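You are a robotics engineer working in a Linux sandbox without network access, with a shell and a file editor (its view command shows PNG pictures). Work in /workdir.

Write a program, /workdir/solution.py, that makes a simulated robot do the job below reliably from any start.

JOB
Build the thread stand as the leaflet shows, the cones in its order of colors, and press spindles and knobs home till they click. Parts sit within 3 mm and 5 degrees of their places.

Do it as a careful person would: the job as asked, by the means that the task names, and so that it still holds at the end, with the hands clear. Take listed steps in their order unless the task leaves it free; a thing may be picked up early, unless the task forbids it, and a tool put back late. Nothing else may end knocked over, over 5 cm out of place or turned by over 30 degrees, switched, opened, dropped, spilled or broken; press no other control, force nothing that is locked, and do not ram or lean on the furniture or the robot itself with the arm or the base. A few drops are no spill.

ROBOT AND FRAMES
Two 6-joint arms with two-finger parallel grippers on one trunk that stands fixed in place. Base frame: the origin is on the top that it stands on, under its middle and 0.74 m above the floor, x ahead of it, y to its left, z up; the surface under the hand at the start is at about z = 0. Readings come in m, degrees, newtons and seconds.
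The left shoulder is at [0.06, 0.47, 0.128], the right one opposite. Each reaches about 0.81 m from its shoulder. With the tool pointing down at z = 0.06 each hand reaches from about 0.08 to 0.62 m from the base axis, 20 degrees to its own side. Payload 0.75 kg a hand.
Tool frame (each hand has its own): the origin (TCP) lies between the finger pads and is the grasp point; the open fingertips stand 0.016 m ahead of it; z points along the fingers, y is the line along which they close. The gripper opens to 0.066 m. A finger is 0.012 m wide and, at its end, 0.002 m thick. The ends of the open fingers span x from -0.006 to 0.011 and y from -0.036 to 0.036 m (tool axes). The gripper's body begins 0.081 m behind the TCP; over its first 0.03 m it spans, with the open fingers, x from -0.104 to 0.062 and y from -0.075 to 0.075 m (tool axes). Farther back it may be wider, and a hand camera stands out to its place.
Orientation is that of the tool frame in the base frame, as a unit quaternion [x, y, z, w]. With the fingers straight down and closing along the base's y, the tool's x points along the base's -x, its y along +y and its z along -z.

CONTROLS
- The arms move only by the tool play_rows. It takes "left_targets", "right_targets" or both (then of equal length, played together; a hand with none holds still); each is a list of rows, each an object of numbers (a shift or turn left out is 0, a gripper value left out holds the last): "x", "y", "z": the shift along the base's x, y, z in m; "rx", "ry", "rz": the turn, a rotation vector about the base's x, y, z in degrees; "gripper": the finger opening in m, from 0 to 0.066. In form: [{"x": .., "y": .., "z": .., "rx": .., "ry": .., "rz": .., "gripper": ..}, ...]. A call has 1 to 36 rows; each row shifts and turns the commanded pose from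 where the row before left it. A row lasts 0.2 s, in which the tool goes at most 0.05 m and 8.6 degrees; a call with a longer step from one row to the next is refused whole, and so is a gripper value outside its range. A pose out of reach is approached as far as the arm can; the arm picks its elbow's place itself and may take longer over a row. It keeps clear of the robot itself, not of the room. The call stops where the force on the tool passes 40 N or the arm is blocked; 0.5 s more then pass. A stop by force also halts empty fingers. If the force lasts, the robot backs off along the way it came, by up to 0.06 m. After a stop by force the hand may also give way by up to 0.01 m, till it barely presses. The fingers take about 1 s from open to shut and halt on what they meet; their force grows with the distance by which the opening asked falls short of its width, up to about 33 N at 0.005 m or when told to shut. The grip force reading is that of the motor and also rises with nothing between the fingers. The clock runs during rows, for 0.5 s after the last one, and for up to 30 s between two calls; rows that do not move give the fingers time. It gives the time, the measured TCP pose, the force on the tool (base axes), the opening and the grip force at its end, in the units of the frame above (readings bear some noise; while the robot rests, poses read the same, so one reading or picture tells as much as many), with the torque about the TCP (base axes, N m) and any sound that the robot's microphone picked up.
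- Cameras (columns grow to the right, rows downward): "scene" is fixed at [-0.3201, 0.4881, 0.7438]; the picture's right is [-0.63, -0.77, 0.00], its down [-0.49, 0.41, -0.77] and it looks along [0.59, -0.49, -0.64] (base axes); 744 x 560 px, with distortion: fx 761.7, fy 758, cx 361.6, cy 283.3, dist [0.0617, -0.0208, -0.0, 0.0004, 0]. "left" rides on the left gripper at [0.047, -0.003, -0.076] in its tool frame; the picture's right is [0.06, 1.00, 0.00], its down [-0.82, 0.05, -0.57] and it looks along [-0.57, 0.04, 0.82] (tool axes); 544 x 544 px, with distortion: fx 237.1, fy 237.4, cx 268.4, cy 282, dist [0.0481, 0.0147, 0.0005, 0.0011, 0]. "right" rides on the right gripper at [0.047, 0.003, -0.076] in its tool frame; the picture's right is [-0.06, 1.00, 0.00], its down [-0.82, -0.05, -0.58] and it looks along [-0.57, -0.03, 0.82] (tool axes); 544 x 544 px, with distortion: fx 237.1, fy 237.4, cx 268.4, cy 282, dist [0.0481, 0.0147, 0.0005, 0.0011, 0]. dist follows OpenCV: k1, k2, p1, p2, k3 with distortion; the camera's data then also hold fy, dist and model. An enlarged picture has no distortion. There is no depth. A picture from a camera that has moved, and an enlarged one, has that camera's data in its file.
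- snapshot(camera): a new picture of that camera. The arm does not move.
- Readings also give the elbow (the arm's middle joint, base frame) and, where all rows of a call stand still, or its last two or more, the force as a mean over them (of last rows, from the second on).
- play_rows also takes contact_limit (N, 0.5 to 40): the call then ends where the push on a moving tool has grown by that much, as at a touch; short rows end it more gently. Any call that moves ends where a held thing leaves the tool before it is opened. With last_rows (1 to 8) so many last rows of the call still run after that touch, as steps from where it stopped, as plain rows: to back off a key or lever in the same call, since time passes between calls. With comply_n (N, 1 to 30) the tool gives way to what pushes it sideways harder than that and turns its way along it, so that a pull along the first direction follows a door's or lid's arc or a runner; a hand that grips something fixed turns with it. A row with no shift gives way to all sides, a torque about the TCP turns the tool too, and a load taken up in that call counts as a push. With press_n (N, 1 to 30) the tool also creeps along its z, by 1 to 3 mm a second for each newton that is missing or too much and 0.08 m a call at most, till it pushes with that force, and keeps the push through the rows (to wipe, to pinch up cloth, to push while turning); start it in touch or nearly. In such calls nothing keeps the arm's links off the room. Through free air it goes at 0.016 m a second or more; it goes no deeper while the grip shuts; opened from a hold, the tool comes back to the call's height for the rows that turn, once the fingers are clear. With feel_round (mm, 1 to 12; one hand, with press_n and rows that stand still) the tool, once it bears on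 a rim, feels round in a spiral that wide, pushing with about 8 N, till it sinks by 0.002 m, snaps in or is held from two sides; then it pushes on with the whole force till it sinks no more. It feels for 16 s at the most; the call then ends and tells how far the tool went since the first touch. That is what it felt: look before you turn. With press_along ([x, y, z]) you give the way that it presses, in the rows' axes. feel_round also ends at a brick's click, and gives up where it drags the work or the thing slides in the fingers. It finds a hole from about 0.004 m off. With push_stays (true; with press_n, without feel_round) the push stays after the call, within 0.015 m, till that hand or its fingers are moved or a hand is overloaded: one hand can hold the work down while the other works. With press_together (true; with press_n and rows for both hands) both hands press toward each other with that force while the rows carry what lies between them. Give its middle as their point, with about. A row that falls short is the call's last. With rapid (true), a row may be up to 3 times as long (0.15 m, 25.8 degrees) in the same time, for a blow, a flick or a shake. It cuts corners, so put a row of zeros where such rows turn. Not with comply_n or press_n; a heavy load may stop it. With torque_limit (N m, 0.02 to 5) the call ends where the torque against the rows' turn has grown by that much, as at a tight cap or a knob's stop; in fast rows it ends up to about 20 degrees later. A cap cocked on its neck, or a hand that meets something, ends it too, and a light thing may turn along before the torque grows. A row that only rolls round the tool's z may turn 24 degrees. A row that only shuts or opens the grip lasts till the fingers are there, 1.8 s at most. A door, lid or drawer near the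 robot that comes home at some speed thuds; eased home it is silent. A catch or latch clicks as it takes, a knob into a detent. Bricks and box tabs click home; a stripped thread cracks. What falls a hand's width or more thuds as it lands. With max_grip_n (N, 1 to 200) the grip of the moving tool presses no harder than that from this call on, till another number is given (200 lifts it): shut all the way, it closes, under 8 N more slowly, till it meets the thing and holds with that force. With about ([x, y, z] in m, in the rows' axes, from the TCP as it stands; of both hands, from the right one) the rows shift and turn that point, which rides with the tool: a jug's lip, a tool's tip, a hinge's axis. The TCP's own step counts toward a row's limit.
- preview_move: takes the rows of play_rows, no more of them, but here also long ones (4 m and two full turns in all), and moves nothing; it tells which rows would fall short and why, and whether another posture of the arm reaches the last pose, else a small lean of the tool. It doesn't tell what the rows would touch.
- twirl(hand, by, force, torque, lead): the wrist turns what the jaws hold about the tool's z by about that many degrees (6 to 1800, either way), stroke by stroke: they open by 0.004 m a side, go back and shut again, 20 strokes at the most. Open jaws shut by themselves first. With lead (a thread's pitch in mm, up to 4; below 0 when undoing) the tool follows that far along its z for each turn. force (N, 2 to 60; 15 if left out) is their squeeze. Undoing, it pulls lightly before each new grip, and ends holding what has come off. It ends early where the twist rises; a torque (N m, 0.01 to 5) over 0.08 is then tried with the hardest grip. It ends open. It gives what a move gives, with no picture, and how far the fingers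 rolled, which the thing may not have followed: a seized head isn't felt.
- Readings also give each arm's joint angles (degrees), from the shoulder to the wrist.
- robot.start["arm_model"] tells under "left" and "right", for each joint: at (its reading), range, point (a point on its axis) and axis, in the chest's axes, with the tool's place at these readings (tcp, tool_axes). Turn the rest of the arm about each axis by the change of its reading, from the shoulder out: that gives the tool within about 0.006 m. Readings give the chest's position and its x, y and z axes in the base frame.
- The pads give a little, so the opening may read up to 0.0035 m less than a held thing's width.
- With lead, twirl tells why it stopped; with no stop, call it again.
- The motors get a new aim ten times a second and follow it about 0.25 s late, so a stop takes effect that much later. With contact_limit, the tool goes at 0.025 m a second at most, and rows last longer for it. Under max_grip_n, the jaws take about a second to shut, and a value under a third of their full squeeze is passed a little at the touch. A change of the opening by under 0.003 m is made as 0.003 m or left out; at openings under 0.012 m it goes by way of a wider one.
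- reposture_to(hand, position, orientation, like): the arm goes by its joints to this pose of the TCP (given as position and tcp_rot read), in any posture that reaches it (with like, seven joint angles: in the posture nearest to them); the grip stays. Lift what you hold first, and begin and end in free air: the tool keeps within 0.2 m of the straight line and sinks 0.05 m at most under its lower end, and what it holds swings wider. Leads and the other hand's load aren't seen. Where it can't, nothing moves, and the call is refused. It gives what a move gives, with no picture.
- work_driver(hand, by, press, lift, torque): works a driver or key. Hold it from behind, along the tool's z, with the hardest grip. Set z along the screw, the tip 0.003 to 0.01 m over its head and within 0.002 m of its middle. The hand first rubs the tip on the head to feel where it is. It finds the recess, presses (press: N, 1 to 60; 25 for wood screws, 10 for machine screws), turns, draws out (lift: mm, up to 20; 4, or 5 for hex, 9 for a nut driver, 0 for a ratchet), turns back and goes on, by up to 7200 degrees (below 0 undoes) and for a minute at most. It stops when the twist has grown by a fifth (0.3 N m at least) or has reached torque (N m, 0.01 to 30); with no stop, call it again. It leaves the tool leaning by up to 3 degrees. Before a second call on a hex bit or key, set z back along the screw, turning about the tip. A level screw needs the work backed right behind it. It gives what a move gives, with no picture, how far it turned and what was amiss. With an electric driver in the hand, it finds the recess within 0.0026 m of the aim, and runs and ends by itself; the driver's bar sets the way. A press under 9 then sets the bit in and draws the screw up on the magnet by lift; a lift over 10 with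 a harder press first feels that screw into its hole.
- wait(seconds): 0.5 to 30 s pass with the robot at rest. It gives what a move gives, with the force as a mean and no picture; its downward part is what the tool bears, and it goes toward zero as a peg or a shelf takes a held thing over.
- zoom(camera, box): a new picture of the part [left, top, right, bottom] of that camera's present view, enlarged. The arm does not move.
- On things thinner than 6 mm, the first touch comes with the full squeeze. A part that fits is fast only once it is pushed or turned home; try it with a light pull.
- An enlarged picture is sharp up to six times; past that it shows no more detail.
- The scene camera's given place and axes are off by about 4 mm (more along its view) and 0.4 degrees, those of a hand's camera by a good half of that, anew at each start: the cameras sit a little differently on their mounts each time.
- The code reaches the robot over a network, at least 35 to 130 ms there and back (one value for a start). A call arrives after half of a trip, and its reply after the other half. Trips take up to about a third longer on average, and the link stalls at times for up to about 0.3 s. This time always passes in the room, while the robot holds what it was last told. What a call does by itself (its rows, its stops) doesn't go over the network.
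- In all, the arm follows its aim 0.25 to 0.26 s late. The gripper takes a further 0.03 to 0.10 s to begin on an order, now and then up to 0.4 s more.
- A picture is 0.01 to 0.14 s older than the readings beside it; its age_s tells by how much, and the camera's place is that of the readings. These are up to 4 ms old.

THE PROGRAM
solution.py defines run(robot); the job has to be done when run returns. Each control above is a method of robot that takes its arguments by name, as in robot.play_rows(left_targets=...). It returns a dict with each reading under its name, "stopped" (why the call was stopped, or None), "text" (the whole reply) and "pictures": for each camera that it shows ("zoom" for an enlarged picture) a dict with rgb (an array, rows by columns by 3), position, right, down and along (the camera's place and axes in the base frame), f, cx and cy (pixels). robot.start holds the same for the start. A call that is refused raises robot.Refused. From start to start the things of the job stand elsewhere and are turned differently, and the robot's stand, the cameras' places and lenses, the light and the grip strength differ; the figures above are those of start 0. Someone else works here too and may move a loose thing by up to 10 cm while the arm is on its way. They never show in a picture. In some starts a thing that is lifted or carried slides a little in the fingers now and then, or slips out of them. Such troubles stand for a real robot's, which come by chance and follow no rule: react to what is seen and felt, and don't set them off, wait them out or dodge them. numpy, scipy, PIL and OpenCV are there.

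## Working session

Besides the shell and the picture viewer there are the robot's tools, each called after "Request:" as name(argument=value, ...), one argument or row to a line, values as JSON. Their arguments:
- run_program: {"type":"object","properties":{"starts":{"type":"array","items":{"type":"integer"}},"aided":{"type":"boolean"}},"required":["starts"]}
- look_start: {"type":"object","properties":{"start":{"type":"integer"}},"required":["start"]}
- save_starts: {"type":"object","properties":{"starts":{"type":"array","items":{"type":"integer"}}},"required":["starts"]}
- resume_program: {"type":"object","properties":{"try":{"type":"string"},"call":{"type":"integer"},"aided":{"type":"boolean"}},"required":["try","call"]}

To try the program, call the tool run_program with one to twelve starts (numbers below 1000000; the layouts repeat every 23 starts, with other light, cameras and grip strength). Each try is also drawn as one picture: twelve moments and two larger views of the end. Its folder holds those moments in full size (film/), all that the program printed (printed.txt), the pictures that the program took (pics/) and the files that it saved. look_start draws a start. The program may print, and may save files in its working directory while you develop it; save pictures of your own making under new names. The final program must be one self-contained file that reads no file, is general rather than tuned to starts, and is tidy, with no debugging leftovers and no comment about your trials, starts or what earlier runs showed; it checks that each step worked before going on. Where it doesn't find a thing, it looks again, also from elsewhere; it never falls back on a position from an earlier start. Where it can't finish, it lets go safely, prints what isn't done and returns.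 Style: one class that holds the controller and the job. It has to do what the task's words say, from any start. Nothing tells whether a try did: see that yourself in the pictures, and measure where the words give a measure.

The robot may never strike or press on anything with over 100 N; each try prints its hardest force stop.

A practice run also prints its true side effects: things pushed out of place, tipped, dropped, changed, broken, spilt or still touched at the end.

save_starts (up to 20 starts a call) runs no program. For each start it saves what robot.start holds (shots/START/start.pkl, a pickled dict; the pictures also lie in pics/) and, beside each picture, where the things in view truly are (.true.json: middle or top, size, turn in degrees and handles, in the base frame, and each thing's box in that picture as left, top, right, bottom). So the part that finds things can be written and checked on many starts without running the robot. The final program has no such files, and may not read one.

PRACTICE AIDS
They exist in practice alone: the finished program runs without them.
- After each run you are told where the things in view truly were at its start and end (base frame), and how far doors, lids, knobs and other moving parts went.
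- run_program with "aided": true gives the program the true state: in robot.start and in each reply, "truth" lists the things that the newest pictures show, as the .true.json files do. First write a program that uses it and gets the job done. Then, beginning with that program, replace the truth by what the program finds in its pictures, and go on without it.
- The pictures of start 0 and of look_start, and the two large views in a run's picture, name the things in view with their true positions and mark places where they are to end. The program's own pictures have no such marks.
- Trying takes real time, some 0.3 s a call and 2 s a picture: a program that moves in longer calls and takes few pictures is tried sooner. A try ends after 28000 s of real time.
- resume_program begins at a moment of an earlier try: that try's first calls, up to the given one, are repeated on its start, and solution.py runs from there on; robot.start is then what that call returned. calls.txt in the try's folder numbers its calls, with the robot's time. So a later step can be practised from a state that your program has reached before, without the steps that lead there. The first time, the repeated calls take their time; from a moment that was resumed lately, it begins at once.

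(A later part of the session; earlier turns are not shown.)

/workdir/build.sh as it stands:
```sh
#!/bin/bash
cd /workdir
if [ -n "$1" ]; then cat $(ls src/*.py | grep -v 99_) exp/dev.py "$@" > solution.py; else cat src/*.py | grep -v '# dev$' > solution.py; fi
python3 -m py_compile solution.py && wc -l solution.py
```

```bash
cd /workdir && cat src/70_plan.py src/80_job.py src/99_run.py; cat exp/full.py exp/dev.py
```

```text
    # ---- Planning grips

    def strain(self, hand, T):
        """How awkward a tool frame is for the arm; infinite out of reach."""
        q = self.solve(hand, T)
        if q is None or q[2] < np.radians(34):
            return np.inf
        q = np.degrees(q)
        return (max(58 - q[2], q[2] - 145, 0) / 13) ** 2 + (q[3] / 70) ** 2 + (q[5] / 150) ** 2 + (max(35 - q[4], q[4] - 108, 0) / 12) ** 2

    @staticmethod
    def backing(kind, hold):
        """How far the tool must go back along its fingers for them to be clear of the thing."""
        balls = carry_balls(hold, BALLS[kind])
        return next((d for d in np.arange(0.015, 0.14, 0.005) if gap_to_boxes(hand_boxes(0), frame((0, 0, -d)), balls) > 0.008), 0.14)

    def stance(self, hand, frames, way, opening, name, floor=0.0, least=0.002):
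        """The cost and frame of the best of the tool frames for handling a thing; way(T) gives the other frames that the tool must pass."""
        balls, boxes = self.scenery([name], floor), hand_boxes(opening)
        best = np.inf, None
        for strain, T in sorted(((self.strain(hand, T) + self.luck.random() * self.unrest, T) for T in frames), key=lambda pair: pair[0]):
            if strain >= best[0]:
                break
            passed = [T, *way(T)]
            strain = (strain + max(self.strain(hand, P) for P in passed)) / 2
            gap = 0.02
            for P in passed if strain < best[0] else ():
                gap = min(gap, self.gap(hand, self.solve(hand, P), balls, boxes, floor=floor))
                if gap < least:
                    break
            cost = strain + ((0.02 - gap) / 0.009) ** 2 + max(0.002 - gap, 0) / 0.0003
            if gap >= least and cost < best[0]:
                best = cost, T
        return best

    @staticmethod
    def turnings(kind):
        return [frame(R=turn_z(a)) for a in np.radians(np.arange(0, 360, {"bar": 180, "spindle": 6}.get(kind, 12)))]

    @staticmethod
    def from_above(frames, opening, floor, roll=0.1):
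        """Those of the tool frames whose fingers point down and close about level, raised as far as the fingertips need."""
        frames = [T for T in frames if abs(T[2, 1]) < roll and T[2, 2] < -0.55]
        lifts = [max(0, floor + 0.001 - undersides(hand_boxes(opening), T).min()) for T in frames]
        return [shifted(T, lift * UP) for T, lift in zip(frames, lifts) if lift < 0.006]

    def way_out(self, name, pose):
        """The shifts that free a part: first along the table if something lies over it, then up."""
        load = carry_balls(pose, BALLS[self.things[name].kind])
        balls = self.scenery([name], bottom(load))

        def gap(shift):
            return gap_to_balls(load + np.r_[shift, 0], balls)

        need = min(gap(np.zeros(3)), 0.002) - 0.002
        for far, a in [(0, 0), *product(np.arange(0.02, 0.08, 0.01), np.radians(np.arange(0, 360, 30)))]:
            slide = far * turn_z(a)[:, 0]
            if (all(gap(slide + z * UP) > (0.005 if far else need) for z in np.arange(0.005, 0.1, 0.005))
                    and all(gap(share * slide) > need for share in (0.25, 0.5, 0.75, 1))):
                return [slide] * bool(far) + [slide + next((z for z in (0.04, 0.06, 0.08) if gap(slide + z * UP) > 0.002), 0.1) * UP]
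        return [0.04 * UP]

    def grasps(self, name, pose, tight=False):
        """The ways to take a part that lies at the pose, the cheapest first; tight ones may brush against what is next to it."""
        kind, found = self.things[name].kind, []
        grip, floor = GRIP[kind], max(0.0, bottom(carry_balls(pose, BALLS[kind])) - 0.005 * (kind == "bar"))
        gape, out = grip.width + 0.007 if tight else grip.gape, self.way_out(name, pose)
        heights = grip.heights if pose[2, 2] > 0.7 else sorted(grip.heights, key=lambda height: abs(height - ROLLER[kind][0]))
        for hand, way_up, lean in product(HANDS, self.alike(kind, pose), np.radians(grip.leans)):
            R, seats = tool_axes(0, lean), lean < 1
            for height in heights:
                G = frame(height * UP - R @ (TIP - grip.depth * UP), R)
                frames = self.from_above([way_up @ Z @ G for Z in self.turnings(kind)], gape, floor, 0.45 if tight or kind == "bar" else 0.1)
                blind = unit(carry(inverse(G @ self.arm[hand].mount), -HOVER * UP))[2] < 0.705
                if not frames or (seats and blind) or gap_to_boxes([b[-4:] for b in hand_boxes(gape)], G, BALLS[kind]) < 0.005:
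                    continue
                back = self.backing(kind, inverse(G))

                def way(T):
                    far = max(back, (CRUISE - T[2, 3]) / -T[2, 2] + 0.02)
                    return [T @ frame((0, 0, -d)) for d in np.linspace(far, 0, 4, endpoint=False)] + [shifted(T, shift) for shift in out]

                cost, T = self.stance(hand, frames, way, gape, name, floor, -0.004 if tight else 0.002)
                if T is not None:
                    awkward = min(lean / (0.3 if kind == "pad" else 0.45), 2.5) ** 2 + (height != heights[0])
                    found.append(Record(hand=hand, name=name, pose=way_up, tool=T, hold=inverse(T) @ way_up, watch=way(T)[0],
                                        back=back, gape=gape, out=out, seats=seats, stop=None, cost=cost + awkward))
                    if cost < 2:
                        break
        return sorted(found, key=lambda grasp: grasp.cost)

    def seat(self, kind, hole):
        """Where a part belongs."""
        return self.pose("base") @ frame((0 if kind == "bar" else HOLE_X[hole], 0, SEAT[kind].z))

    def aside(self, hand, kind, hold, T):
        """The shift that takes a part, held so over its seat, out of the camera's line of sight to the mouth."""
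        if kind == "bar":
            return -0.028 * np.sign(T[0, 1]) * T[:3, 1]
        ahead, eye = unit(np.cross(T[:3, 1], UP)), T[:3, :3] @ (self.arm[hand].mount - hold)[:3, 3]
        radius = max(r for _, r in TURNED[kind].outline) / 1000
        return max(radius + 0.008 + HOVER * (eye @ ahead) / (eye[2] + HOVER), 0) * ahead

    def seating(self, hand, name, hold, hole):
        """The best way to seat a part that is held so; a ring may be let go a little early, a rod may hover aside to show its hole."""
        kind = self.things[name].kind
        seat, back, best = self.seat(kind, hole), self.backing(kind, hold), Record(cost=np.inf)
        mouth, screen = carry(self.pose("base"), ring_edge((HOLE_X[hole], 0, 0), 0.008, 6)[:, :3]), self.screen(name, "base")
        for drop, sidestep in product((0, 0.008, 0.016, 0.024) if kind in ("pad", "cone") else [0], (0, 0.04, -0.04) if kind in RODS else [0]):
            rise, extra = SEAT[kind].slide + HOVER - drop, drop / 0.008 + abs(sidestep) / 0.04

            def way(T):
                return [shifted(T, rise * UP + self.aside(hand, kind, hold, T) + sidestep * T[:3, 1]), shifted(T, rise / 2 * UP),
                        T @ frame((0, 0, -back / 2)), T @ frame((0, 0, -back))]

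            if extra < best.cost and hold[2, 2] < -0.45:
                frames = [shifted(seat @ Z @ inverse(hold), drop * UP) for Z in self.turnings(kind)]
                frames = [T for T in frames if kind not in RODS or not blocked((way(T)[0] @ self.arm[hand].mount)[:3, 3], mouth, screen).any()]
                cost, T = self.stance(hand, frames, way, GRIP[kind].width + 0.012, name, BASE_TOP)
                if cost + extra < best.cost:
                    best = Record(cost=cost + extra, tool=T, hover=way(T)[0], drop=drop)
        return best

    def setting(self, hand, name, hold, pose):
        """The best way to set a part that is held so down on the table at the pose."""
        kind = self.things[name].kind
        back, opening = self.backing(kind, hold), GRIP[kind].width + 0.012

        def way(T):
            return [shifted(T, CRUISE * UP), shifted(T, CRUISE / 2 * UP), T @ frame((0, 0, -back))]

        frames = self.from_above([pose @ Z @ inverse(hold) for Z in self.turnings(kind)], opening, 0, 0.2)
        roomy = frames and gap_to_balls(carry_balls(pose, BALLS[kind]), self.scenery([name])) > 0.012
        cost, T = self.stance(hand, frames if roomy else [], way, opening, name)
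        return Record(cost=cost + 6 * (kind in RODS and pose[2, 2] > 0.7), tool=T, pose=pose)

    def direct(self, grasps, hole):
        """The cheapest of the grasps with which a part can be seated at once, or None."""
        best = None
        for grasp in grasps:
            if grasp.seats and (best is None or grasp.cost < best.total):
                total = grasp.cost + self.seating(grasp.hand, grasp.name, grasp.hold, hole).cost
                if total < (best.total if best else np.inf):
                    best = Record(**vars(grasp), total=total)
        return best

    def free_spots(self, name, hands):
        """Bare places on the table, the roomiest and nearest to those hands first."""
        spots = np.array([(x, y, 0.02) for x in np.arange(0.05, 0.46, 0.01) for y in np.arange(-0.36, 0.361, 0.01)])
        balls = self.scenery([name])
        room = np.array([(np.linalg.norm(balls[:, :3] - spot, axis=1) - balls[:, 3]).min() for spot in spots]) - GRIP[self.things[name].kind].width / 2
        far = np.max([np.abs(np.linalg.norm(spots - self.arm[hand].shoulder, axis=1) - 0.38) for hand in hands], 0)
        cost = np.where(room > 0.015, (np.maximum(far - 0.1, 0) / 0.05) ** 2 + (np.maximum(0.06 - room, 0) / 0.02) ** 2, np.inf)
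        for _ in range(6):
            if np.isfinite(cost.min()):
                spot = spots[cost.argmin()]
                cost[np.linalg.norm(spots - spot, axis=1) < 0.05] = np.inf
                yield spot * (1, 1, 0)

    def stops(self, name, hands, lying):
        """Poses in which a part can rest at bare places: upright, and also lying if that is asked for."""
        kind = self.things[name].kind
        turns = [turn_z(np.pi / 2)]
        if lying and kind != "pad":
            tilt = {"bar": 0, "cone": np.radians(95.3)}.get(kind, np.pi / 2)
            turns += [turn_z(a) @ turn_y(tilt) for a in np.radians(np.arange(0, 360, 60))]
        return [resting_pose(kind, spot, R) for spot in self.free_spots(name, hands) for R in turns]

    def plan(self, name, hole):
        """How to take a part: for its seat, or for a stop on the table from where it can be taken better."""
        thing, pose = self.things[name], self.pose(name)
        grasps = self.grasps(name, pose) or (self.grasps(name, pose, tight=True) if thing.stray or self.unrest else [])
        best = self.direct(grasps, hole)
        if grasps and (best is None or (best.total > grasps[0].cost + 4 and (thing.stray or thing.kind in ("pad", "cone", "knob")))):
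            hands = {grasps[0].hand, HANDS[bool(self.seat("pad", hole)[1, 3] < 0)]}
            for stop in self.stops(name, hands, lying=pose[2, 2] < 0.7 or thing.kind in (*RODS, "bar")):
                settings = [(grasp, self.setting(grasp.hand, name, grasp.hold, stop)) for grasp in grasps[:6]]
                grasp, setting = min(settings, key=lambda pair: pair[0].cost + pair[1].cost)
                total = grasp.cost + setting.cost + 3
                if total < (best.total if best else np.inf):
                    then = self.direct(self.grasps(name, stop), hole)
                    total += then.total if then else 40 + 10 * self.luck.random() - 10 * stop[2, 2]
                    if total < (best.total if best else np.inf):
                        best = Record(**{**vars(grasp), "stop": stop}, total=total)
        return best

    # ---- The job

    def holes(self, kind):
        """The holes at which parts of a kind belong, in the order in which they are served."""
        rising = [int(hole) for hole in np.argsort(carry(self.pose("base"), np.outer(HOLE_X, (1, 0, 0)))[:, 1])]
        inner, ends = rising[1:5], rising[::5]
        return {"spindle": inner, "pad": inner[::-1], "cone": inner, "post": ends, "bar": [0], "knob": ends[::-1]}[kind]

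    def candidates(self, kind, hole):
        """The parts that may still go to that hole."""
        return [name for name, thing in self.things.items()
                if thing.kind == kind and thing.hole is None and (kind != "cone" or thing.colour == self.order[hole - 1])]

    def part_at(self, kind, hole):
        return next((name for name, thing in self.things.items() if thing.kind == kind and thing.hole == hole), None)

    def open_steps(self):
        """What is still to do, in the leaflet's order."""
        steps = []
        for kind in ("spindle", "pad", "cone", "post", "bar", "knob"):
            parts = {hole: self.things.get(self.part_at(kind, hole)) for hole in self.holes(kind)}
            steps += [("fit", kind, hole) for hole, part in parts.items() if not part]
            steps += [("press home", kind, hole) for hole, part in parts.items() if SEAT[kind].catch and not (part and part.home)]
        return steps

    def fetch(self, kind, hole):
        """Takes a part for that hole, one that has gone astray first, and sets it down again if it needs another grip."""
        names = [name for name in self.candidates(kind, hole) if not self.things[name].lost]
        for group in ([name for name in names if self.things[name].stray], [name for name in names if not self.things[name].stray]):
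            grasp = min(filter(None, (self.plan(name, hole) for name in group)), key=lambda grasp: grasp.total, default=None)
            if grasp:
                self.pick(grasp)
                if grasp.stop is not None and self.held(grasp.hand):
                    self.set_down(grasp.hand, grasp.stop)
                return
        raise RuntimeError(f"no {kind} can be taken")

    def advance(self, action, kind, hole):
        """Makes the next move toward a step; a part that will not go in is set down and taken anew."""
        hand = next(filter(self.held, HANDS), None)
        if hand:
            name = self.held(hand)
            wanted = action == "fit" and name in self.candidates(kind, hole) and self.offers < 10
            seating = self.seating(hand, name, self.things[name].local, hole) if wanted else None
            if seating and seating.cost < np.inf:
                self.mate(hand, hole, seating)
            else:
                self.put_away(hand)
        elif self.missing():
            self.search()
        elif action == "fit":
            self.fetch(kind, hole)
        else:
            self.press(self.part_at(kind, hole))

    def recover(self):
        """Finds out whether a part that was carried is still in the fingers."""
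        for hand in filter(self.held, HANDS):
            name = self.held(hand)
            self.play(hand, [{}] * 4)
            if not self.measure_hold(hand) and self.grip(hand, 0) < 0.004:
                self.note(name, shifted(self.pose(name), -bottom(self.balls([name])) * UP))
                self.lose(name)

    def prepare(self):
        self.find_base()
        self.calibrate()
        CHECKPOINT(self, "calibrated")  # dev
        self.survey()
        CHECKPOINT(self, "surveyed")  # dev

    def build(self):
        """Works through the open steps, with other choices after each trouble."""
        tries = Counter()
        while True:
            step = next((step for step in self.open_steps() if step[0] == "fit" or tries[step] < 5), None)
            if step is None or tries[step] == 30:
                return
            if step[1] == STOP_AT: return  # dev
            if not tries[step]:
                self.unrest = 0.0
            CHECKPOINT(self, step)  # dev
            tries[step] += 1
            try:
                self.advance(*step)
            except RuntimeError as trouble:
                LOG("TROUBLE", trouble)  # dev
                self.unrest += 0.7
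                self.recover()

    def lower_and_release(self, hand):
        """Lowers the held part straight down till it bears on something, and lets go."""
        name = self.held(hand)
        thing = self.things[name]
        back = self.backing(thing.kind, thing.local)
        self.glide(hand, shifted(self.tool(hand), -bottom(self.balls([name])) * UP), 0.02, touching=True, contact_limit=12)
        self.lose(name)
        self.let_go(hand, GRIP[thing.kind].width + 0.012, back)

    def withdraw(self):
        """Sets down what is still held and takes both hands out of the way, open."""
        for hand in sorted(HANDS, key=lambda hand: not self.held(hand)):
            for release in (self.put_away, self.put_away, self.lower_and_release):
                try:
                    if self.held(hand):
                        release(hand)
                    if not self.held(hand):
                        self.park(hand)
                        self.grip(hand, OPEN)
                        break
                except RuntimeError as trouble:
                    print(f"While withdrawing: {trouble}.")

    def run(self):
        try:
            self.prepare()
            self.build()
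            undone = [f"{action} the {kind}" + f" at hole {hole + 1} of 6" * (kind != "bar") for action, kind, hole in self.open_steps()]
        except RuntimeError as trouble:
            undone = [f"build the stand ({trouble})"]
        self.withdraw()
        print("Not done: " + "; ".join(undone) + "." if undone else "The thread stand is built.")


def run(robot):
    ThreadStand(robot).run()
def run(robot):
    s=start_dev(robot)
    def job():
        s.prepare(); s.build(); s.withdraw()
        if s.open_steps(): raise RuntimeError(str(s.open_steps()[:2]))
    finish_dev(s,job)


import pickle, time, os
np.set_printoptions(precision=2,suppress=True,linewidth=200)
def pack(v):
    d={k:x for k,x in vars(v).items() if k in ('camera','f','centre','pose','tool','read_joints')}
    d['png']=cv2.imencode('.png',v.colours.astype(np.uint8))[1].tobytes(); d['free']=cv2.imencode('.png',v.free)[1].tobytes()
    return d
def save_state(s,name):
    d={k:v for k,v in vars(s).items() if k not in('robot',)}
    d['state']={k:v for k,v in s.state.items() if k!='pictures'}
    pickle.dump(d,open(name,'wb'))
def load_state(robot,path):
    s=ThreadStand.__new__(ThreadStand); vars(s).update(pickle.load(open(path,'rb'))); s.robot=robot; s.log=[]
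    if not hasattr(s,'things'):
        s.things={name: Record(kind=kind, colour=colour, on=None, local=None, lost=True, hole=None, home=False) for name, kind, colour in THINGS}
        s.note('base',s.base); s.order=None; s.clicks=0; s.luck=np.random.default_rng(0); s.unrest=0
    for t in s.things.values():
        if not hasattr(t,'stray'): t.stray=False
    if not hasattr(s,'searches'): s.searches=Counter(); s.offers=0
    return s
def resume(robot,run,name='state.pkl'):
    s=load_state(robot,f'/workdir/runs/{run}/{name}'); s.state=robot.start; s.views=[]
    for h,a in s.arm.items():
        if not hasattr(a,'command'): s.rebase(h)
    return s
def snap(s,cam,points=None,border=0.1):
    v=s.look(cam,points,border); s.views.append(pack(v)); pickle.dump(s.views,open('views.pkl','wb')); return v
def around(p,r,h=0): return [np.add(p,d) for d in ((r,0,0),(-r,0,0),(0,r,0),(0,-r,0),(r,0,h),(-r,0,h),(0,r,h),(0,-r,h))]
def info(s,h): 
    st=s.state
    return f"t{st['t']:.1f} p{s.tool(h)[:3,3]*1e3} F{np.array(st[h+'_ft_force'])} w{st[h+'_grip_width']*1e3:.1f} g{st[h+'_finger_force']} stop={st['stopped']}"
def gauge(s,c):
    b=carry(s.base,(0,-.006,0)); a=np.arctan2(b[1],b[0])-np.arctan2(c[1],c[0])
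    return lambda *p: turn_z(a)@np.array(p,float)
def fitpart(v,kind,T,spread,reaches=(0.004,0.002,0.001,0.0005),**k):
    return fit_pose(v if isinstance(v,list) else [v],lambda eye:turned_edges(kind,eye),T,spread,reaches,**k)
def extra(s):
    return [l for l in s.state['text'].split('\n') if not l.startswith(('left','right','chest','t:'))]
STOP_AT=None
VERBOSE=False
DEV=Record(calls=0,t=0,file=None,views={},notes=[])
def LOG(*a):
    line=f"[{DEV.calls} {DEV.t:.0f}s] "+' '.join(map(str,a))
    if DEV.file: DEV.file.write(line+'\n'); DEV.file.flush()
    elif os.environ.get('V'): print(line)
    if a[0] in('TROUBLE','GONE','STOPPED') and not(a[0]=='STOPPED' and 'left the tool' in line): DEV.notes.append(line[:70].replace('TROUBLE the ',''))
def INFO(s,h):
    st=s.state
    return f"F{np.array(st[h+'_ft_force'])} w{st[h+'_grip_width']*1e3:.1f} stop={st['stopped']}"
def CHECKPOINT(s,what):
    if DEV.file and not os.path.exists(f'state_{DEV.calls}.pkl'):
        LOG('checkpoint',what); save_state(s,f'state_{DEV.calls}.pkl'); pickle.dump(DEV.views,open('meta.pkl','wb'))
class Counted:
    def __init__(s,robot): s.r=robot; s.start=robot.start; s.Refused=robot.Refused
    def __getattr__(s,k):
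        def call(**kw):
            DEV.calls+=1
            out=getattr(s.r,k)(**kw); DEV.t=out.get('t',DEV.t)
            for l in out['text'].splitlines():
                if l.startswith('heard') and 'snap' not in l: LOG('HEARD',l)
            if out.get('stopped'): LOG('stopped' if 'in row 1 ' in out['stopped'] and 'left the tool' in out['stopped'] and len(list(kw.values())[0])==1 else 'STOPPED',out['stopped'][:70])
            return out
        return call
def start_dev(robot,run=None,call=0):
    DEV.file=open('log.txt','w'); DEV.calls=call; robot=Counted(robot)
    mv=ThreadStand.make_view
    def make_view(s,camera,picture):
        v=mv(s,camera,picture)
        DEV.views[DEV.calls]=dict({k:x for k,x in vars(v).items() if k in ('camera','f','centre','pose','tool','read_joints')},
            free=cv2.imencode('.png',v.free)[1].tobytes(),things=pickle.dumps(s.things),state={k:x for k,x in s.state.items() if k not in('pictures','truth')})
        return v
    ThreadStand.make_view=make_view
    if run is None: return ThreadStand(robot)
    return resume(robot,run,f'state_{call}.pkl' if os.path.exists(f'/workdir/runs/{run}/state_{call}.pkl') else 'state.pkl')
def finish_dev(s,job):
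    import traceback
    t=time.process_time()
    try: job(); msg='finished'
    except RuntimeError as e: msg='GAVE UP: '+str(e)
    except Exception as e: msg=str(e) if type(e).__name__=='Cut' else traceback.format_exc()[-500:]
    LOG(msg); CHECKPOINT(s,'end'); pickle.dump(DEV.views,open('meta.pkl','wb'))
    print('; '.join(DEV.notes[:10])); print(msg,f'calls {DEV.calls} cpu {time.process_time()-t:.0f}')
```

```bash
cd /workdir && cp solution.py tmp/final_v1.py && ./build.sh exp/full.py
```

```text
2038 solution.py
```

Request:
run_program(
  starts=[53,54,55,56,57,58,59,60,61,62,63,65],
)

```text
start 53: the program ran to its end; ended at 1237 s after 774 calls; force stops 0; side effects: none; picture: runs/052_start53/film.png
truly, at the start (base frame, m): thread stand base middle [0.291, 0.007, 0.011], turned -90.0 degrees; felt pad middle [0.362, -0.373, 0.005], turned -107.0 degrees; embroidery cone middle [0.36, 0.234, 0.035], turned 42.0 degrees; felt pad middle [0.237, -0.401, 0.005], turned 87.0 degrees; embroidery cone middle [0.125, -0.076, 0.035], turned -173.0 degrees; felt pad middle [0.154, -0.151, 0.005], turned -91.0 degrees; embroidery cone middle [0.521, -0.311, 0.035], turned 13.0 degrees; felt pad middle [0.302, -0.268, 0.005], turned 96.0 degrees; embroidery cone middle [0.449, -0.211, 0.035], turned 179.0 degrees; thread guide bar middle [0.465, 0.082, 0.017], turned -94.0 degrees; guide post middle [0.193, 0.276, 0.091], turned -123.0 degrees; guide post middle [0.144, 0.2, 0.091], turned -123.0 degrees; spindle middle [0.156, 0.3, 0.053], turned -123.0 degrees; spindle middle [0.131, 0.262, 0.053], turned -123.0 degrees; spindle middle [0.107, 0.224, 0.053], turned -123.0 degrees; spindle middle [0.168, 0.238, 0.053], turned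 -123.0 degrees
truly, at the end (base frame, m): thread stand base middle [0.291, 0.007, 0.011], turned -90.0 degrees; felt pad middle [0.297, 0.038, 0.026], turned 146.0 degrees; embroidery cone middle [0.295, 0.1, 0.066], turned -172.0 degrees; felt pad middle [0.297, -0.086, 0.026], turned 117.0 degrees; embroidery cone middle [0.296, 0.037, 0.066], turned -155.0 degrees; felt pad middle [0.297, 0.099, 0.026], turned -42.0 degrees; embroidery cone middle [0.298, -0.025, 0.066], turned 84.0 degrees; felt pad middle [0.297, -0.023, 0.026], turned 170.0 degrees; embroidery cone middle [0.297, -0.087, 0.066], turned -150.0 degrees; thread guide bar middle [0.297, 0.006, 0.161], turned -90.0 degrees; guide post middle [0.296, 0.155, 0.092], turned -115.0 degrees; guide post middle [0.298, -0.141, 0.092], turned -143.0 degrees; spindle middle [0.297, -0.086, 0.054], turned -128.0 degrees; spindle middle [0.297, 0.038, 0.054], turned -153.0 degrees; spindle middle [0.297, -0.024, 0.054], turned -160.0 degrees; spindle middle [0.297, 0.1, 0.054], turned -89.0 degrees
[123 243s] spindle 4 did not go in; [464 753s] right hand did not get there (stopped in row 9 ; [555 903s] left hand did not get there (stopped in row 8 (
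finished calls 774 cpu 125

start 54: the program ran to its end; ended at 1189 s after 738 calls; force stops 0; side effects: none; picture: runs/052_start54/film.png
truly, at the start (base frame, m): thread stand base middle [0.252, 0.025, 0.011], turned -87.0 degrees; felt pad middle [0.344, -0.27, 0.005], turned -165.0 degrees; embroidery cone middle [0.106, 0.072, 0.035], turned 88.0 degrees; felt pad middle [0.504, -0.338, 0.005], turned 83.0 degrees; embroidery cone middle [0.343, 0.155, 0.035], turned -79.0 degrees; felt pad middle [0.372, 0.027, 0.005], turned -57.0 degrees; embroidery cone middle [0.459, -0.246, 0.035], turned 74.0 degrees; felt pad middle [0.431, -0.419, 0.005], turned 171.0 degrees; embroidery cone middle [0.44, 0.243, 0.035], turned -170.0 degrees; thread guide bar middle [0.47, -0.021, 0.017], turned -88.0 degrees; guide post middle [0.267, 0.389, 0.091], turned -78.0 degrees; guide post middle [0.286, 0.301, 0.091], turned -78.0 degrees; spindle middle [0.224, 0.38, 0.053], turned -78.0 degrees; spindle middle [0.233, 0.336, 0.053], turned -78.0 degrees; spindle middle [0.243, 0.292, 0.053], turned -78.0 degrees; spindle middle [0.276, 0.345, 0.053], turned -78.0 degrees
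truly, at the end (base frame, m): thread stand base middle [0.252, 0.025, 0.011], turned -87.0 degrees; felt pad middle [0.256, 0.055, 0.026], turned 101.0 degrees; embroidery cone middle [0.253, 0.118, 0.066], turned 132.0 degrees; felt pad middle [0.259, -0.007, 0.026], turned 132.0 degrees; embroidery cone middle [0.257, 0.055, 0.066], turned -96.0 degrees; felt pad middle [0.253, 0.118, 0.026], turned -60.0 degrees; embroidery cone middle [0.259, -0.007, 0.066], turned 116.0 degrees; felt pad middle [0.262, -0.068, 0.026], turned -132.0 degrees; embroidery cone middle [0.262, -0.069, 0.066], turned 149.0 degrees; thread guide bar middle [0.258, 0.025, 0.161], turned -87.0 degrees; guide post middle [0.25, 0.172, 0.092], turned -105.0 degrees; guide post middle [0.265, -0.123, 0.092], turned -115.0 degrees; spindle middle [0.262, -0.068, 0.054], turned -124.0 degrees; spindle middle [0.256, 0.056, 0.054], turned -154.0 degrees; spindle middle [0.259, -0.006, 0.054], turned 172.0 degrees; spindle middle [0.253, 0.118, 0.054], turned -95.0 degrees

finished calls 738 cpu 118

start 55: the program ran to its end; ended at 1304 s after 816 calls; force stops 0; side effects: none; picture: runs/052_start55/film.png
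truly, at the start (base frame, m): thread stand base middle [0.2, 0.039, 0.011], turned -83.0 degrees; felt pad middle [0.293, -0.358, 0.005], turned 125.0 degrees; embroidery cone middle [0.445, -0.245, 0.035], turned 67.0 degrees; felt pad middle [0.21, -0.324, 0.005], turned 123.0 degrees; embroidery cone middle [0.302, 0.104, 0.035], turned -87.0 degrees; felt pad middle [0.337, -0.189, 0.005], turned -112.0 degrees; embroidery cone middle [0.095, -0.213, 0.035], turned -19.0 degrees; felt pad middle [0.068, -0.316, 0.005], turned 53.0 degrees; embroidery cone middle [0.196, -0.202, 0.035], turned -120.0 degrees; thread guide bar middle [0.387, 0.087, 0.017], turned -81.0 degrees; guide post middle [0.222, 0.367, 0.091], turned -104.0 degrees; guide post middle [0.201, 0.279, 0.091], turned -104.0 degrees; spindle middle [0.18, 0.377, 0.053], turned -104.0 degrees; spindle middle [0.169, 0.334, 0.053], turned -104.0 degrees; spindle middle [0.158, 0.29, 0.053], turned -104.0 degrees; spindle middle [0.212, 0.323, 0.053], turned -104.0 degrees
truly, at the end (base frame, m): thread stand base middle [0.2, 0.039, 0.011], turned -83.0 degrees; felt pad middle [0.195, 0.132, 0.026], turned 110.0 degrees; embroidery cone middle [0.195, 0.131, 0.066], turned 155.0 degrees; felt pad middle [0.21, 0.009, 0.026], turned -144.0 degrees; embroidery cone middle [0.202, 0.071, 0.066], turned -98.0 degrees; felt pad middle [0.203, 0.07, 0.026], turned 141.0 degrees; embroidery cone middle [0.21, 0.01, 0.066], turned -30.0 degrees; felt pad middle [0.218, -0.052, 0.026], turned 39.0 degrees; embroidery cone middle [0.218, -0.052, 0.066], turned -106.0 degrees; thread guide bar middle [0.206, 0.04, 0.161], turned -83.0 degrees; guide post middle [0.188, 0.187, 0.092], turned -139.0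 degrees; guide post middle [0.224, -0.107, 0.092], turned -114.0 degrees; spindle middle [0.21, 0.009, 0.054], turned -169.0 degrees; spindle middle [0.202, 0.071, 0.054], turned -165.0 degrees; spindle middle [0.217, -0.052, 0.054], turned -170.0 degrees; spindle middle [0.195, 0.132, 0.054], turned -48.0 degrees
[563 911s] yellow cone did not go in; [656 1042s] bar is not seen in the fingers
finished calls 816 cpu 141

start 56: the program ran to its end; ended at 1122 s after 689 calls; force stops 0; side effects: none; picture: runs/052_start56/film.png
truly, at the start (base frame, m): thread stand base middle [0.274, 0.0, 0.011], turned -90.0 degrees; felt pad middle [0.086, -0.077, 0.005], turned -178.0 degrees; embroidery cone middle [0.427, -0.223, 0.035], turned -54.0 degrees; felt pad middle [0.346, -0.23, 0.005], turned 27.0 degrees; embroidery cone middle [0.379, 0.067, 0.035], turned 156.0 degrees; felt pad middle [0.383, -0.138, 0.005], turned -80.0 degrees; embroidery cone middle [0.119, -0.001, 0.035], turned 53.0 degrees; felt pad middle [0.345, -0.326, 0.005], turned 108.0 degrees; embroidery cone middle [0.471, 0.257, 0.035], turned -22.0 degrees; thread guide bar middle [0.471, 0.005, 0.017], turned -93.0 degrees; guide post middle [0.201, 0.335, 0.091], turned -59.0 degrees; guide post middle [0.247, 0.258, 0.091], turned -59.0 degrees; spindle middle [0.163, 0.313, 0.053], turned -59.0 degrees; spindle middle [0.186, 0.274, 0.053], turned -59.0 degrees; spindle middle [0.209, 0.235, 0.053], turned -59.0 degrees; spindle middle [0.224, 0.297, 0.053], turned -59.0 degrees
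truly, at the end (base frame, m): thread stand base middle [0.274, 0.0, 0.011], turned -90.0 degrees; felt pad middle [0.28, 0.093, 0.026], turned -159.0 degrees; embroidery cone middle [0.281, 0.094, 0.066], turned 36.0 degrees; felt pad middle [0.28, -0.031, 0.026], turned 45.0 degrees; embroidery cone middle [0.28, 0.031, 0.066], turned 138.0 degrees; felt pad middle [0.28, -0.092, 0.026], turned -51.0 degrees; embroidery cone middle [0.281, -0.031, 0.066], turned 130.0 degrees; felt pad middle [0.28, 0.031, 0.026], turned 24.0 degrees; embroidery cone middle [0.28, -0.094, 0.066], turned -101.0 degrees; thread guide bar middle [0.28, 0.0, 0.161], turned -90.0 degrees; guide post middle [0.28, -0.148, 0.092], turned -24.0 degrees; guide post middle [0.28, 0.148, 0.092], turned -66.0 degrees; spindle middle [0.28, -0.093, 0.054], turned -123.0 degrees; spindle middle [0.28, -0.031, 0.054], turned -143.0 degrees; spindle middle [0.28, 0.031, 0.054], turned -156.0 degrees; spindle middle [0.28, 0.093, 0.054], turned -94.0 degrees

finished calls 689 cpu 123

start 57: the program ran to its end; ended at 1043 s after 669 calls; force stops 0; side effects: none; picture: runs/052_start57/film.png
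truly, at the start (base frame, m): thread stand base middle [0.245, -0.002, 0.011], turned -90.0 degrees; felt pad middle [0.145, -0.122, 0.005], turned -176.0 degrees; embroidery cone middle [0.357, 0.023, 0.035], turned -89.0 degrees; felt pad middle [0.513, -0.348, 0.005], turned 0.0 degrees; embroidery cone middle [0.395, 0.159, 0.035], turned 159.0 degrees; felt pad middle [0.353, -0.124, 0.005], turned 164.0 degrees; embroidery cone middle [0.357, -0.212, 0.035], turned 62.0 degrees; felt pad middle [0.322, -0.33, 0.005], turned 10.0 degrees; embroidery cone middle [0.447, 0.313, 0.035], turned 78.0 degrees; thread guide bar middle [0.484, -0.015, 0.017], turned -91.0 degrees; guide post middle [0.225, 0.391, 0.091], turned -69.0 degrees; guide post middle [0.257, 0.307, 0.091], turned -69.0 degrees; spindle middle [0.184, 0.376, 0.053], turned -69.0 degrees; spindle middle [0.2, 0.334, 0.053], turned -69.0 degrees; spindle middle [0.216, 0.291, 0.053], turned -69.0 degrees; spindle middle [0.241, 0.349, 0.053], turned -69.0 degrees
truly, at the end (base frame, m): thread stand base middle [0.245, -0.002, 0.011], turned -90.0 degrees; felt pad middle [0.251, 0.091, 0.026], turned 164.0 degrees; embroidery cone middle [0.251, 0.09, 0.066], turned -95.0 degrees; felt pad middle [0.251, 0.029, 0.026], turned -68.0 degrees; embroidery cone middle [0.252, 0.029, 0.066], turned 105.0 degrees; felt pad middle [0.251, -0.095, 0.026], turned -176.0 degrees; embroidery cone middle [0.252, -0.032, 0.066], turned 93.0 degrees; felt pad middle [0.252, -0.033, 0.026], turned 39.0 degrees; embroidery cone middle [0.252, -0.094, 0.066], turned -11.0 degrees; thread guide bar middle [0.251, -0.002, 0.161], turned -90.0 degrees; guide post middle [0.251, 0.146, 0.092], turned -111.0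 degrees; guide post middle [0.251, -0.15, 0.092], turned 176.0 degrees; spindle middle [0.251, -0.095, 0.054], turned 162.0 degrees; post knob middle [0.251, 0.146, 0.175], turned -34.0 degrees; post knob middle [0.251, -0.15, 0.175], turned 59.0 degrees; parts block middle [0.219, 0.341, 0.012], turned -69.0 degrees

finished calls 669 cpu 90

start 58: the program ran to its end; ended at 1096 s after 722 calls; force stops 0; side effects: none; picture: runs/052_start58/film.png
truly, at the start (base frame, m): thread stand base middle [0.265, -0.003, 0.011], turned -91.0 degrees; felt pad middle [0.376, -0.146, 0.005], turned 152.0 degrees; embroidery cone middle [0.391, -0.049, 0.035], turned -3.0 degrees; felt pad middle [0.443, -0.356, 0.005], turned -109.0 degrees; embroidery cone middle [0.02, 0.134, 0.035], turned 65.0 degrees; felt pad middle [0.324, -0.443, 0.005], turned -127.0 degrees; embroidery cone middle [0.287, -0.238, 0.035], turned -127.0 degrees; felt pad middle [0.243, -0.375, 0.005], turned -83.0 degrees; embroidery cone middle [0.38, 0.243, 0.035], turned -19.0 degrees; thread guide bar middle [0.465, 0.064, 0.017], turned -89.0 degrees; guide post middle [0.304, 0.326, 0.091], turned -92.0 degrees; guide post middle [0.301, 0.236, 0.091], turned -92.0 degrees; spindle middle [0.26, 0.327, 0.053], turned -92.0 degrees; spindle middle [0.259, 0.282, 0.053], turned -92.0 degrees; spindle middle [0.257, 0.238, 0.053], turned -92.0 degrees; spindle middle [0.303, 0.281, 0.053], turned -92.0 degrees
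truly, at the end (base frame, m): thread stand base middle [0.265, -0.003, 0.011], turned -91.0 degrees; felt pad middle [0.272, 0.028, 0.026], turned 50.0 degrees; embroidery cone middle [0.271, 0.089, 0.066], turned -10.0 degrees; felt pad middle [0.271, -0.035, 0.026], turned 5.0 degrees; embroidery cone middle [0.272, 0.028, 0.066], turned 71.0 degrees; felt pad middle [0.27, -0.096, 0.026], turned -65.0 degrees; embroidery cone middle [0.27, -0.034, 0.066], turned -122.0 degrees; felt pad middle [0.272, 0.09, 0.026], turned 164.0 degrees; embroidery cone middle [0.27, -0.097, 0.066], turned 24.0 degrees; thread guide bar middle [0.271, -0.004, 0.161], turned -91.0 degrees; guide post middle [0.269, -0.151, 0.092], turned -123.0 degrees; guide post middle [0.273, 0.144, 0.092], turned -98.0 degrees; spindle middle [0.27, -0.096, 0.054], turned -126.0 degrees; spindle middle [0.271, 0.028, 0.054], turned -160.0 degrees; spindle middle [0.271, -0.034, 0.054], turned -160.0 degrees; spindle middle [0.272, 0.09, 0.054], turned -87.0 degrees
[322 528s] pad 1 is not seen in the fingers
finished calls 722 cpu 102

start 59: the program ran to its end; ended at 1154 s after 709 calls; force stops 0; side effects: none; picture: runs/052_start59/film.png
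truly, at the start (base frame, m): thread stand base middle [0.239, 0.01, 0.011], turned -71.0 degrees; felt pad middle [0.184, -0.307, 0.005], turned -99.0 degrees; embroidery cone middle [0.156, -0.213, 0.035], turned -40.0 degrees; felt pad middle [0.416, -0.378, 0.005], turned -169.0 degrees; embroidery cone middle [0.129, 0.246, 0.035], turned 100.0 degrees; felt pad middle [0.276, -0.369, 0.005], turned -13.0 degrees; embroidery cone middle [0.455, -0.206, 0.035], turned -40.0 degrees; felt pad middle [0.313, -0.231, 0.005], turned -161.0 degrees; embroidery cone middle [0.383, 0.178, 0.035], turned 167.0 degrees; thread guide bar middle [0.463, 0.03, 0.017], turned -96.0 degrees; guide post middle [0.292, 0.378, 0.091], turned -78.0 degrees; guide post middle [0.312, 0.29, 0.091], turned -78.0 degrees; spindle middle [0.249, 0.369, 0.053], turned -78.0 degrees; spindle middle [0.259, 0.325, 0.053], turned -78.0 degrees; spindle middle [0.269, 0.281, 0.053], turned -78.0 degrees; spindle middle [0.302, 0.334, 0.053], turned -78.0 degrees
truly, at the end (base frame, m): thread stand base middle [0.239, 0.01, 0.011], turned -71.0 degrees; felt pad middle [0.275, -0.076, 0.026], turned -78.0 degrees; embroidery cone middle [0.214, 0.1, 0.066], turned 34.0 degrees; felt pad middle [0.235, 0.041, 0.026], turned 130.0 degrees; embroidery cone middle [0.234, 0.041, 0.066], turned 101.0 degrees; felt pad middle [0.215, 0.1, 0.026], turned -122.0 degrees; embroidery cone middle [0.256, -0.018, 0.066], turned 23.0 degrees; felt pad middle [0.255, -0.017, 0.026], turned -135.0 degrees; embroidery cone middle [0.275, -0.077, 0.066], turned 134.0 degrees; thread guide bar middle [0.245, 0.012, 0.161], turned -71.0 degrees; guide post middle [0.197, 0.152, 0.092], turned -126.0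 degrees; guide post middle [0.293, -0.128, 0.092], turned -111.0 degrees; spindle middle [0.275, -0.076, 0.054], turned -127.0 degrees; spindle middle [0.255, -0.017, 0.054], turned -160.0 degrees; spindle middle [0.235, 0.041, 0.054], turned -154.0 degrees; spindle middle [0.215, 0.1, 0.054], turned -78.0 degrees
[185 354s] spindle 1 did not go in
finished calls 709 cpu 108

start 60: the program ran to its end; ended at 1112 s after 690 calls; force stops 0; side effects: none; picture: runs/052_start60/film.png
truly, at the start (base frame, m): thread stand base middle [0.233, 0.083, 0.011], turned -91.0 degrees; embroidery cone middle [0.106, -0.116, 0.035], turned 159.0 degrees; felt pad middle [0.28, -0.24, 0.005], turned -56.0 degrees; embroidery cone middle [0.376, 0.289, 0.035], turned -169.0 degrees; felt pad middle [0.318, -0.16, 0.005], turned 99.0 degrees; embroidery cone middle [0.442, -0.272, 0.035], turned -68.0 degrees; felt pad middle [0.017, -0.148, 0.005], turned -160.0 degrees; embroidery cone middle [0.351, 0.106, 0.035], turned -174.0 degrees; thread guide bar middle [0.437, 0.038, 0.017], turned -88.0 degrees; guide post middle [0.27, 0.43, 0.091], turned -93.0 degrees; guide post middle [0.265, 0.34, 0.091], turned -93.0 degrees; spindle middle [0.226, 0.433, 0.053], turned -93.0 degrees; spindle middle [0.224, 0.388, 0.053], turned -93.0 degrees; spindle middle [0.221, 0.343, 0.053], turned -93.0 degrees; spindle middle [0.268, 0.385, 0.053], turned -93.0 degrees; post knob middle [0.154, -0.309, 0.01], turned -152.0 degrees
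truly, at the end (base frame, m): thread stand base middle [0.233, 0.083, 0.011], turned -91.0 degrees; felt pad middle [0.237, -0.011, 0.026], turned 21.0 degrees; embroidery cone middle [0.241, 0.176, 0.066], turned -170.0 degrees; felt pad middle [0.239, 0.052, 0.026], turned -161.0 degrees; embroidery cone middle [0.24, 0.114, 0.066], turned 149.0 degrees; felt pad middle [0.239, 0.114, 0.026], turned 169.0 degrees; embroidery cone middle [0.238, 0.051, 0.066], turned -15.0 degrees; felt pad middle [0.241, 0.176, 0.026], turned -122.0 degrees; embroidery cone middle [0.238, -0.01, 0.066], turned 165.0 degrees; thread guide bar middle [0.239, 0.083, 0.161], turned -91.0 degrees; guide post middle [0.236, -0.065, 0.092], turned -149.0 degrees; guide post middle [0.242, 0.231, 0.092], turned -113.0 degrees; spindle middle [0.237, -0.01, 0.054], turned -148.0 degrees; spindle middle [0.24, 0.114, 0.054], turned -148.0 degrees; spindle middle [0.239, 0.052, 0.054], turned -153.0 degrees; spindle middle [0.241, 0.176, 0.054], turned -91.0 degrees

finished calls 690 cpu 139

start 61: the program ran to its end; ended at 1149 s after 733 calls; force stops 0; side effects: none; picture: runs/052_start61/film.png
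truly, at the start (base frame, m): thread stand base middle [0.265, 0.002, 0.011], turned -89.0 degrees; felt pad middle [0.152, -0.108, 0.005], turned -59.0 degrees; embroidery cone middle [0.228, -0.298, 0.035], turned -3.0 degrees; felt pad middle [0.439, -0.246, 0.005], turned 112.0 degrees; embroidery cone middle [0.366, 0.18, 0.035], turned 130.0 degrees; felt pad middle [0.391, -0.167, 0.005], turned 111.0 degrees; embroidery cone middle [0.367, 0.059, 0.035], turned 154.0 degrees; felt pad middle [0.376, -0.339, 0.005], turned 23.0 degrees; embroidery cone middle [0.286, 0.333, 0.035], turned -82.0 degrees; thread guide bar middle [0.459, -0.038, 0.017], turned -87.0 degrees; guide post middle [0.182, 0.355, 0.091], turned -69.0 degrees; guide post middle [0.214, 0.271, 0.091], turned -69.0 degrees; spindle middle [0.14, 0.339, 0.053], turned -69.0 degrees; spindle middle [0.157, 0.297, 0.053], turned -69.0 degrees; spindle middle [0.173, 0.255, 0.053], turned -69.0 degrees; spindle middle [0.198, 0.313, 0.053], turned -69.0 degrees
truly, at the end (base frame, m): thread stand base middle [0.265, 0.002, 0.011], turned -89.0 degrees; felt pad middle [0.27, 0.095, 0.026], turned -38.0 degrees; embroidery cone middle [0.27, 0.095, 0.066], turned -20.0 degrees; embroidery cone middle [0.271, 0.033, 0.066], turned 90.0 degrees; felt pad middle [0.273, -0.09, 0.026], turned 129.0 degrees; embroidery cone middle [0.271, -0.029, 0.066], turned 124.0 degrees; embroidery cone middle [0.273, -0.092, 0.066], turned -78.0 degrees; thread guide bar middle [0.271, 0.002, 0.161], turned -89.0 degrees; guide post middle [0.268, 0.15, 0.092], turned -74.0 degrees; guide post middle [0.274, -0.146, 0.092], turned 177.0 degrees; spindle middle [0.273, -0.091, 0.054], turned 166.0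 degrees; spindle middle [0.269, 0.095, 0.054], turned -88.0 degrees; post knob middle [0.268, 0.149, 0.175], turned -87.0 degrees; post knob middle [0.274, -0.146, 0.175], turned -49.0 degrees; parts block middle [0.176, 0.305, 0.012], turned -69.0 degrees

finished calls 733 cpu 116

start 62: the program ran to its end; ended at 1217 s after 748 calls; force stops 0; side effects: none; picture: runs/052_start62/film.png
truly, at the start (base frame, m): thread stand base middle [0.271, 0.08, 0.011], turned 91.0 degrees; felt pad middle [0.48, -0.178, 0.005], turned -32.0 degrees; embroidery cone middle [0.391, 0.043, 0.035], turned -100.0 degrees; felt pad middle [0.09, -0.265, 0.005], turned 85.0 degrees; embroidery cone middle [0.369, 0.183, 0.035], turned -121.0 degrees; felt pad middle [0.35, -0.293, 0.005], turned -153.0 degrees; embroidery cone middle [0.337, -0.129, 0.035], turned -1.0 degrees; felt pad middle [0.264, -0.157, 0.005], turned 22.0 degrees; embroidery cone middle [0.044, 0.196, 0.035], turned -24.0 degrees; thread guide bar middle [0.453, 0.03, 0.017], turned -90.0 degrees; guide post middle [0.323, 0.381, 0.091], turned -107.0 degrees; guide post middle [0.297, 0.295, 0.091], turned -107.0 degrees; spindle middle [0.281, 0.394, 0.053], turned -107.0 degrees; spindle middle [0.268, 0.351, 0.053], turned -107.0 degrees; spindle middle [0.255, 0.308, 0.053], turned -107.0 degrees; spindle middle [0.31, 0.338, 0.053], turned -107.0 degrees
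truly, at the end (base frame, m): thread stand base middle [0.271, 0.08, 0.011], turned 91.0 degrees; felt pad middle [0.267, -0.013, 0.026], turned -38.0 degrees; embroidery cone middle [0.266, -0.012, 0.066], turned -115.0 degrees; felt pad middle [0.266, 0.049, 0.026], turned -56.0 degrees; embroidery cone middle [0.266, 0.049, 0.066], turned -137.0 degrees; felt pad middle [0.262, 0.173, 0.026], turned -90.0 degrees; embroidery cone middle [0.264, 0.11, 0.066], turned -29.0 degrees; felt pad middle [0.264, 0.111, 0.026], turned 101.0 degrees; embroidery cone middle [0.262, 0.172, 0.066], turned 7.0 degrees; thread guide bar middle [0.265, 0.08, 0.161], turned -89.0 degrees; guide post middle [0.261, 0.228, 0.092], turned -136.0 degrees; guide post middle [0.268, -0.068, 0.092], turned -140.0 degrees; spindle middle [0.267, -0.013, 0.054], turned -154.0 degrees; spindle middle [0.264, 0.111, 0.054], turned -153.0 degrees; spindle middle [0.265, 0.049, 0.054], turned -168.0 degrees; spindle middle [0.262, 0.173, 0.054], turned -90.0 degrees
[637 1059s] bar did not go in
finished calls 748 cpu 160

start 63: the program ran to its end; ended at 1272 s after 741 calls; force stops 0; side effects: none; picture: runs/052_start63/film.png
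truly, at the start (base frame, m): thread stand base middle [0.275, 0.015, 0.011], turned 90.0 degrees; felt pad middle [0.392, -0.265, 0.005], turned -91.0 degrees; embroidery cone middle [0.417, 0.26, 0.035], turned -44.0 degrees; felt pad middle [0.155, -0.309, 0.005], turned 56.0 degrees; embroidery cone middle [0.306, 0.336, 0.035], turned -85.0 degrees; felt pad middle [0.296, -0.282, 0.005], turned 55.0 degrees; embroidery cone middle [0.37, -0.121, 0.035], turned 135.0 degrees; felt pad middle [0.31, -0.423, 0.005], turned -110.0 degrees; embroidery cone middle [0.405, 0.137, 0.035], turned 56.0 degrees; thread guide bar middle [0.465, 0.0, 0.017], turned -90.0 degrees; guide post middle [0.19, 0.354, 0.091], turned -95.0 degrees; guide post middle [0.183, 0.264, 0.091], turned -95.0 degrees; spindle middle [0.146, 0.357, 0.053], turned -95.0 degrees; spindle middle [0.143, 0.312, 0.053], turned -95.0 degrees; spindle middle [0.139, 0.268, 0.053], turned -95.0 degrees; spindle middle [0.187, 0.309, 0.053], turned -95.0 degrees
truly, at the end (base frame, m): thread stand base middle [0.275, 0.015, 0.011], turned 90.0 degrees; felt pad middle [0.268, -0.015, 0.026], turned -2.0 degrees; embroidery cone middle [0.269, -0.079, 0.066], turned -85.0 degrees; felt pad middle [0.268, -0.079, 0.026], turned 61.0 degrees; embroidery cone middle [0.269, -0.016, 0.066], turned -127.0 degrees; felt pad middle [0.268, 0.046, 0.026], turned -42.0 degrees; embroidery cone middle [0.27, 0.046, 0.066], turned 164.0 degrees; felt pad middle [0.269, 0.108, 0.026], turned -86.0 degrees; embroidery cone middle [0.269, 0.108, 0.066], turned 38.0 degrees; thread guide bar middle [0.269, 0.015, 0.161], turned -90.0 degrees; guide post middle [0.269, 0.163, 0.092], turned -107.0 degrees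; guide post middle [0.268, -0.133, 0.092], turned -112.0 degrees; spindle middle [0.269, 0.046, 0.054], turned -144.0 degrees; spindle middle [0.269, -0.016, 0.054], turned -144.0 degrees; spindle middle [0.268, -0.078, 0.054], turned 163.0 degrees; spindle middle [0.269, 0.108, 0.054], turned -89.0 degrees

finished calls 741 cpu 161

start 65: the program ran to its end; ended at 1158 s after 725 calls; force stops 0; side effects: none; picture: runs/052_start65/film.png
truly, at the start (base frame, m): thread stand base middle [0.131, 0.05, 0.011], turned 89.0 degrees; felt pad middle [0.076, -0.258, 0.005], turned 23.0 degrees; embroidery cone middle [0.28, 0.19, 0.035], turned 12.0 degrees; felt pad middle [0.349, -0.12, 0.005], turned -83.0 degrees; embroidery cone middle [0.352, 0.325, 0.035], turned -163.0 degrees; felt pad middle [0.195, -0.225, 0.005], turned -80.0 degrees; embroidery cone middle [0.274, -0.272, 0.035], turned -155.0 degrees; felt pad middle [0.436, -0.283, 0.005], turned -10.0 degrees; embroidery cone middle [0.292, -0.027, 0.035], turned -112.0 degrees; thread guide bar middle [0.4, 0.086, 0.017], turned -92.0 degrees; guide post middle [0.274, 0.428, 0.091], turned -105.0 degrees; guide post middle [0.251, 0.341, 0.091], turned -105.0 degrees; spindle middle [0.232, 0.439, 0.053], turned -105.0 degrees; spindle middle [0.22, 0.396, 0.053], turned -105.0 degrees; spindle middle [0.208, 0.352, 0.053], turned -105.0 degrees; spindle middle [0.263, 0.384, 0.053], turned -105.0 degrees
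truly, at the end (base frame, m): thread stand base middle [0.131, 0.05, 0.011], turned 89.0 degrees; felt pad middle [0.126, 0.081, 0.026], turned -140.0 degrees; embroidery cone middle [0.125, -0.043, 0.066], turned -17.0 degrees; felt pad middle [0.126, 0.143, 0.026], turned -101.0 degrees; embroidery cone middle [0.125, 0.019, 0.066], turned 144.0 degrees; felt pad middle [0.124, -0.043, 0.026], turned -112.0 degrees; embroidery cone middle [0.126, 0.081, 0.066], turned -137.0 degrees; felt pad middle [0.125, 0.019, 0.026], turned 45.0 degrees; embroidery cone middle [0.127, 0.142, 0.066], turned -129.0 degrees; thread guide bar middle [0.125, 0.05, 0.161], turned -91.0 degrees; guide post middle [0.124, -0.098, 0.092], turned 177.0 degrees; guide post middle [0.127, 0.198, 0.092], turned -146.0 degrees; spindle middle [0.124, -0.043, 0.054], turned -146.0 degrees; spindle middle [0.125, 0.081, 0.054], turned -178.0 degrees; spindle middle [0.125, 0.019, 0.054], turned -177.0 degrees; spindle middle [0.126, 0.143, 0.054], turned -105.0 degrees
[246 436s] pad 2 is not seen in the fingers
finished calls 725 cpu 135
```

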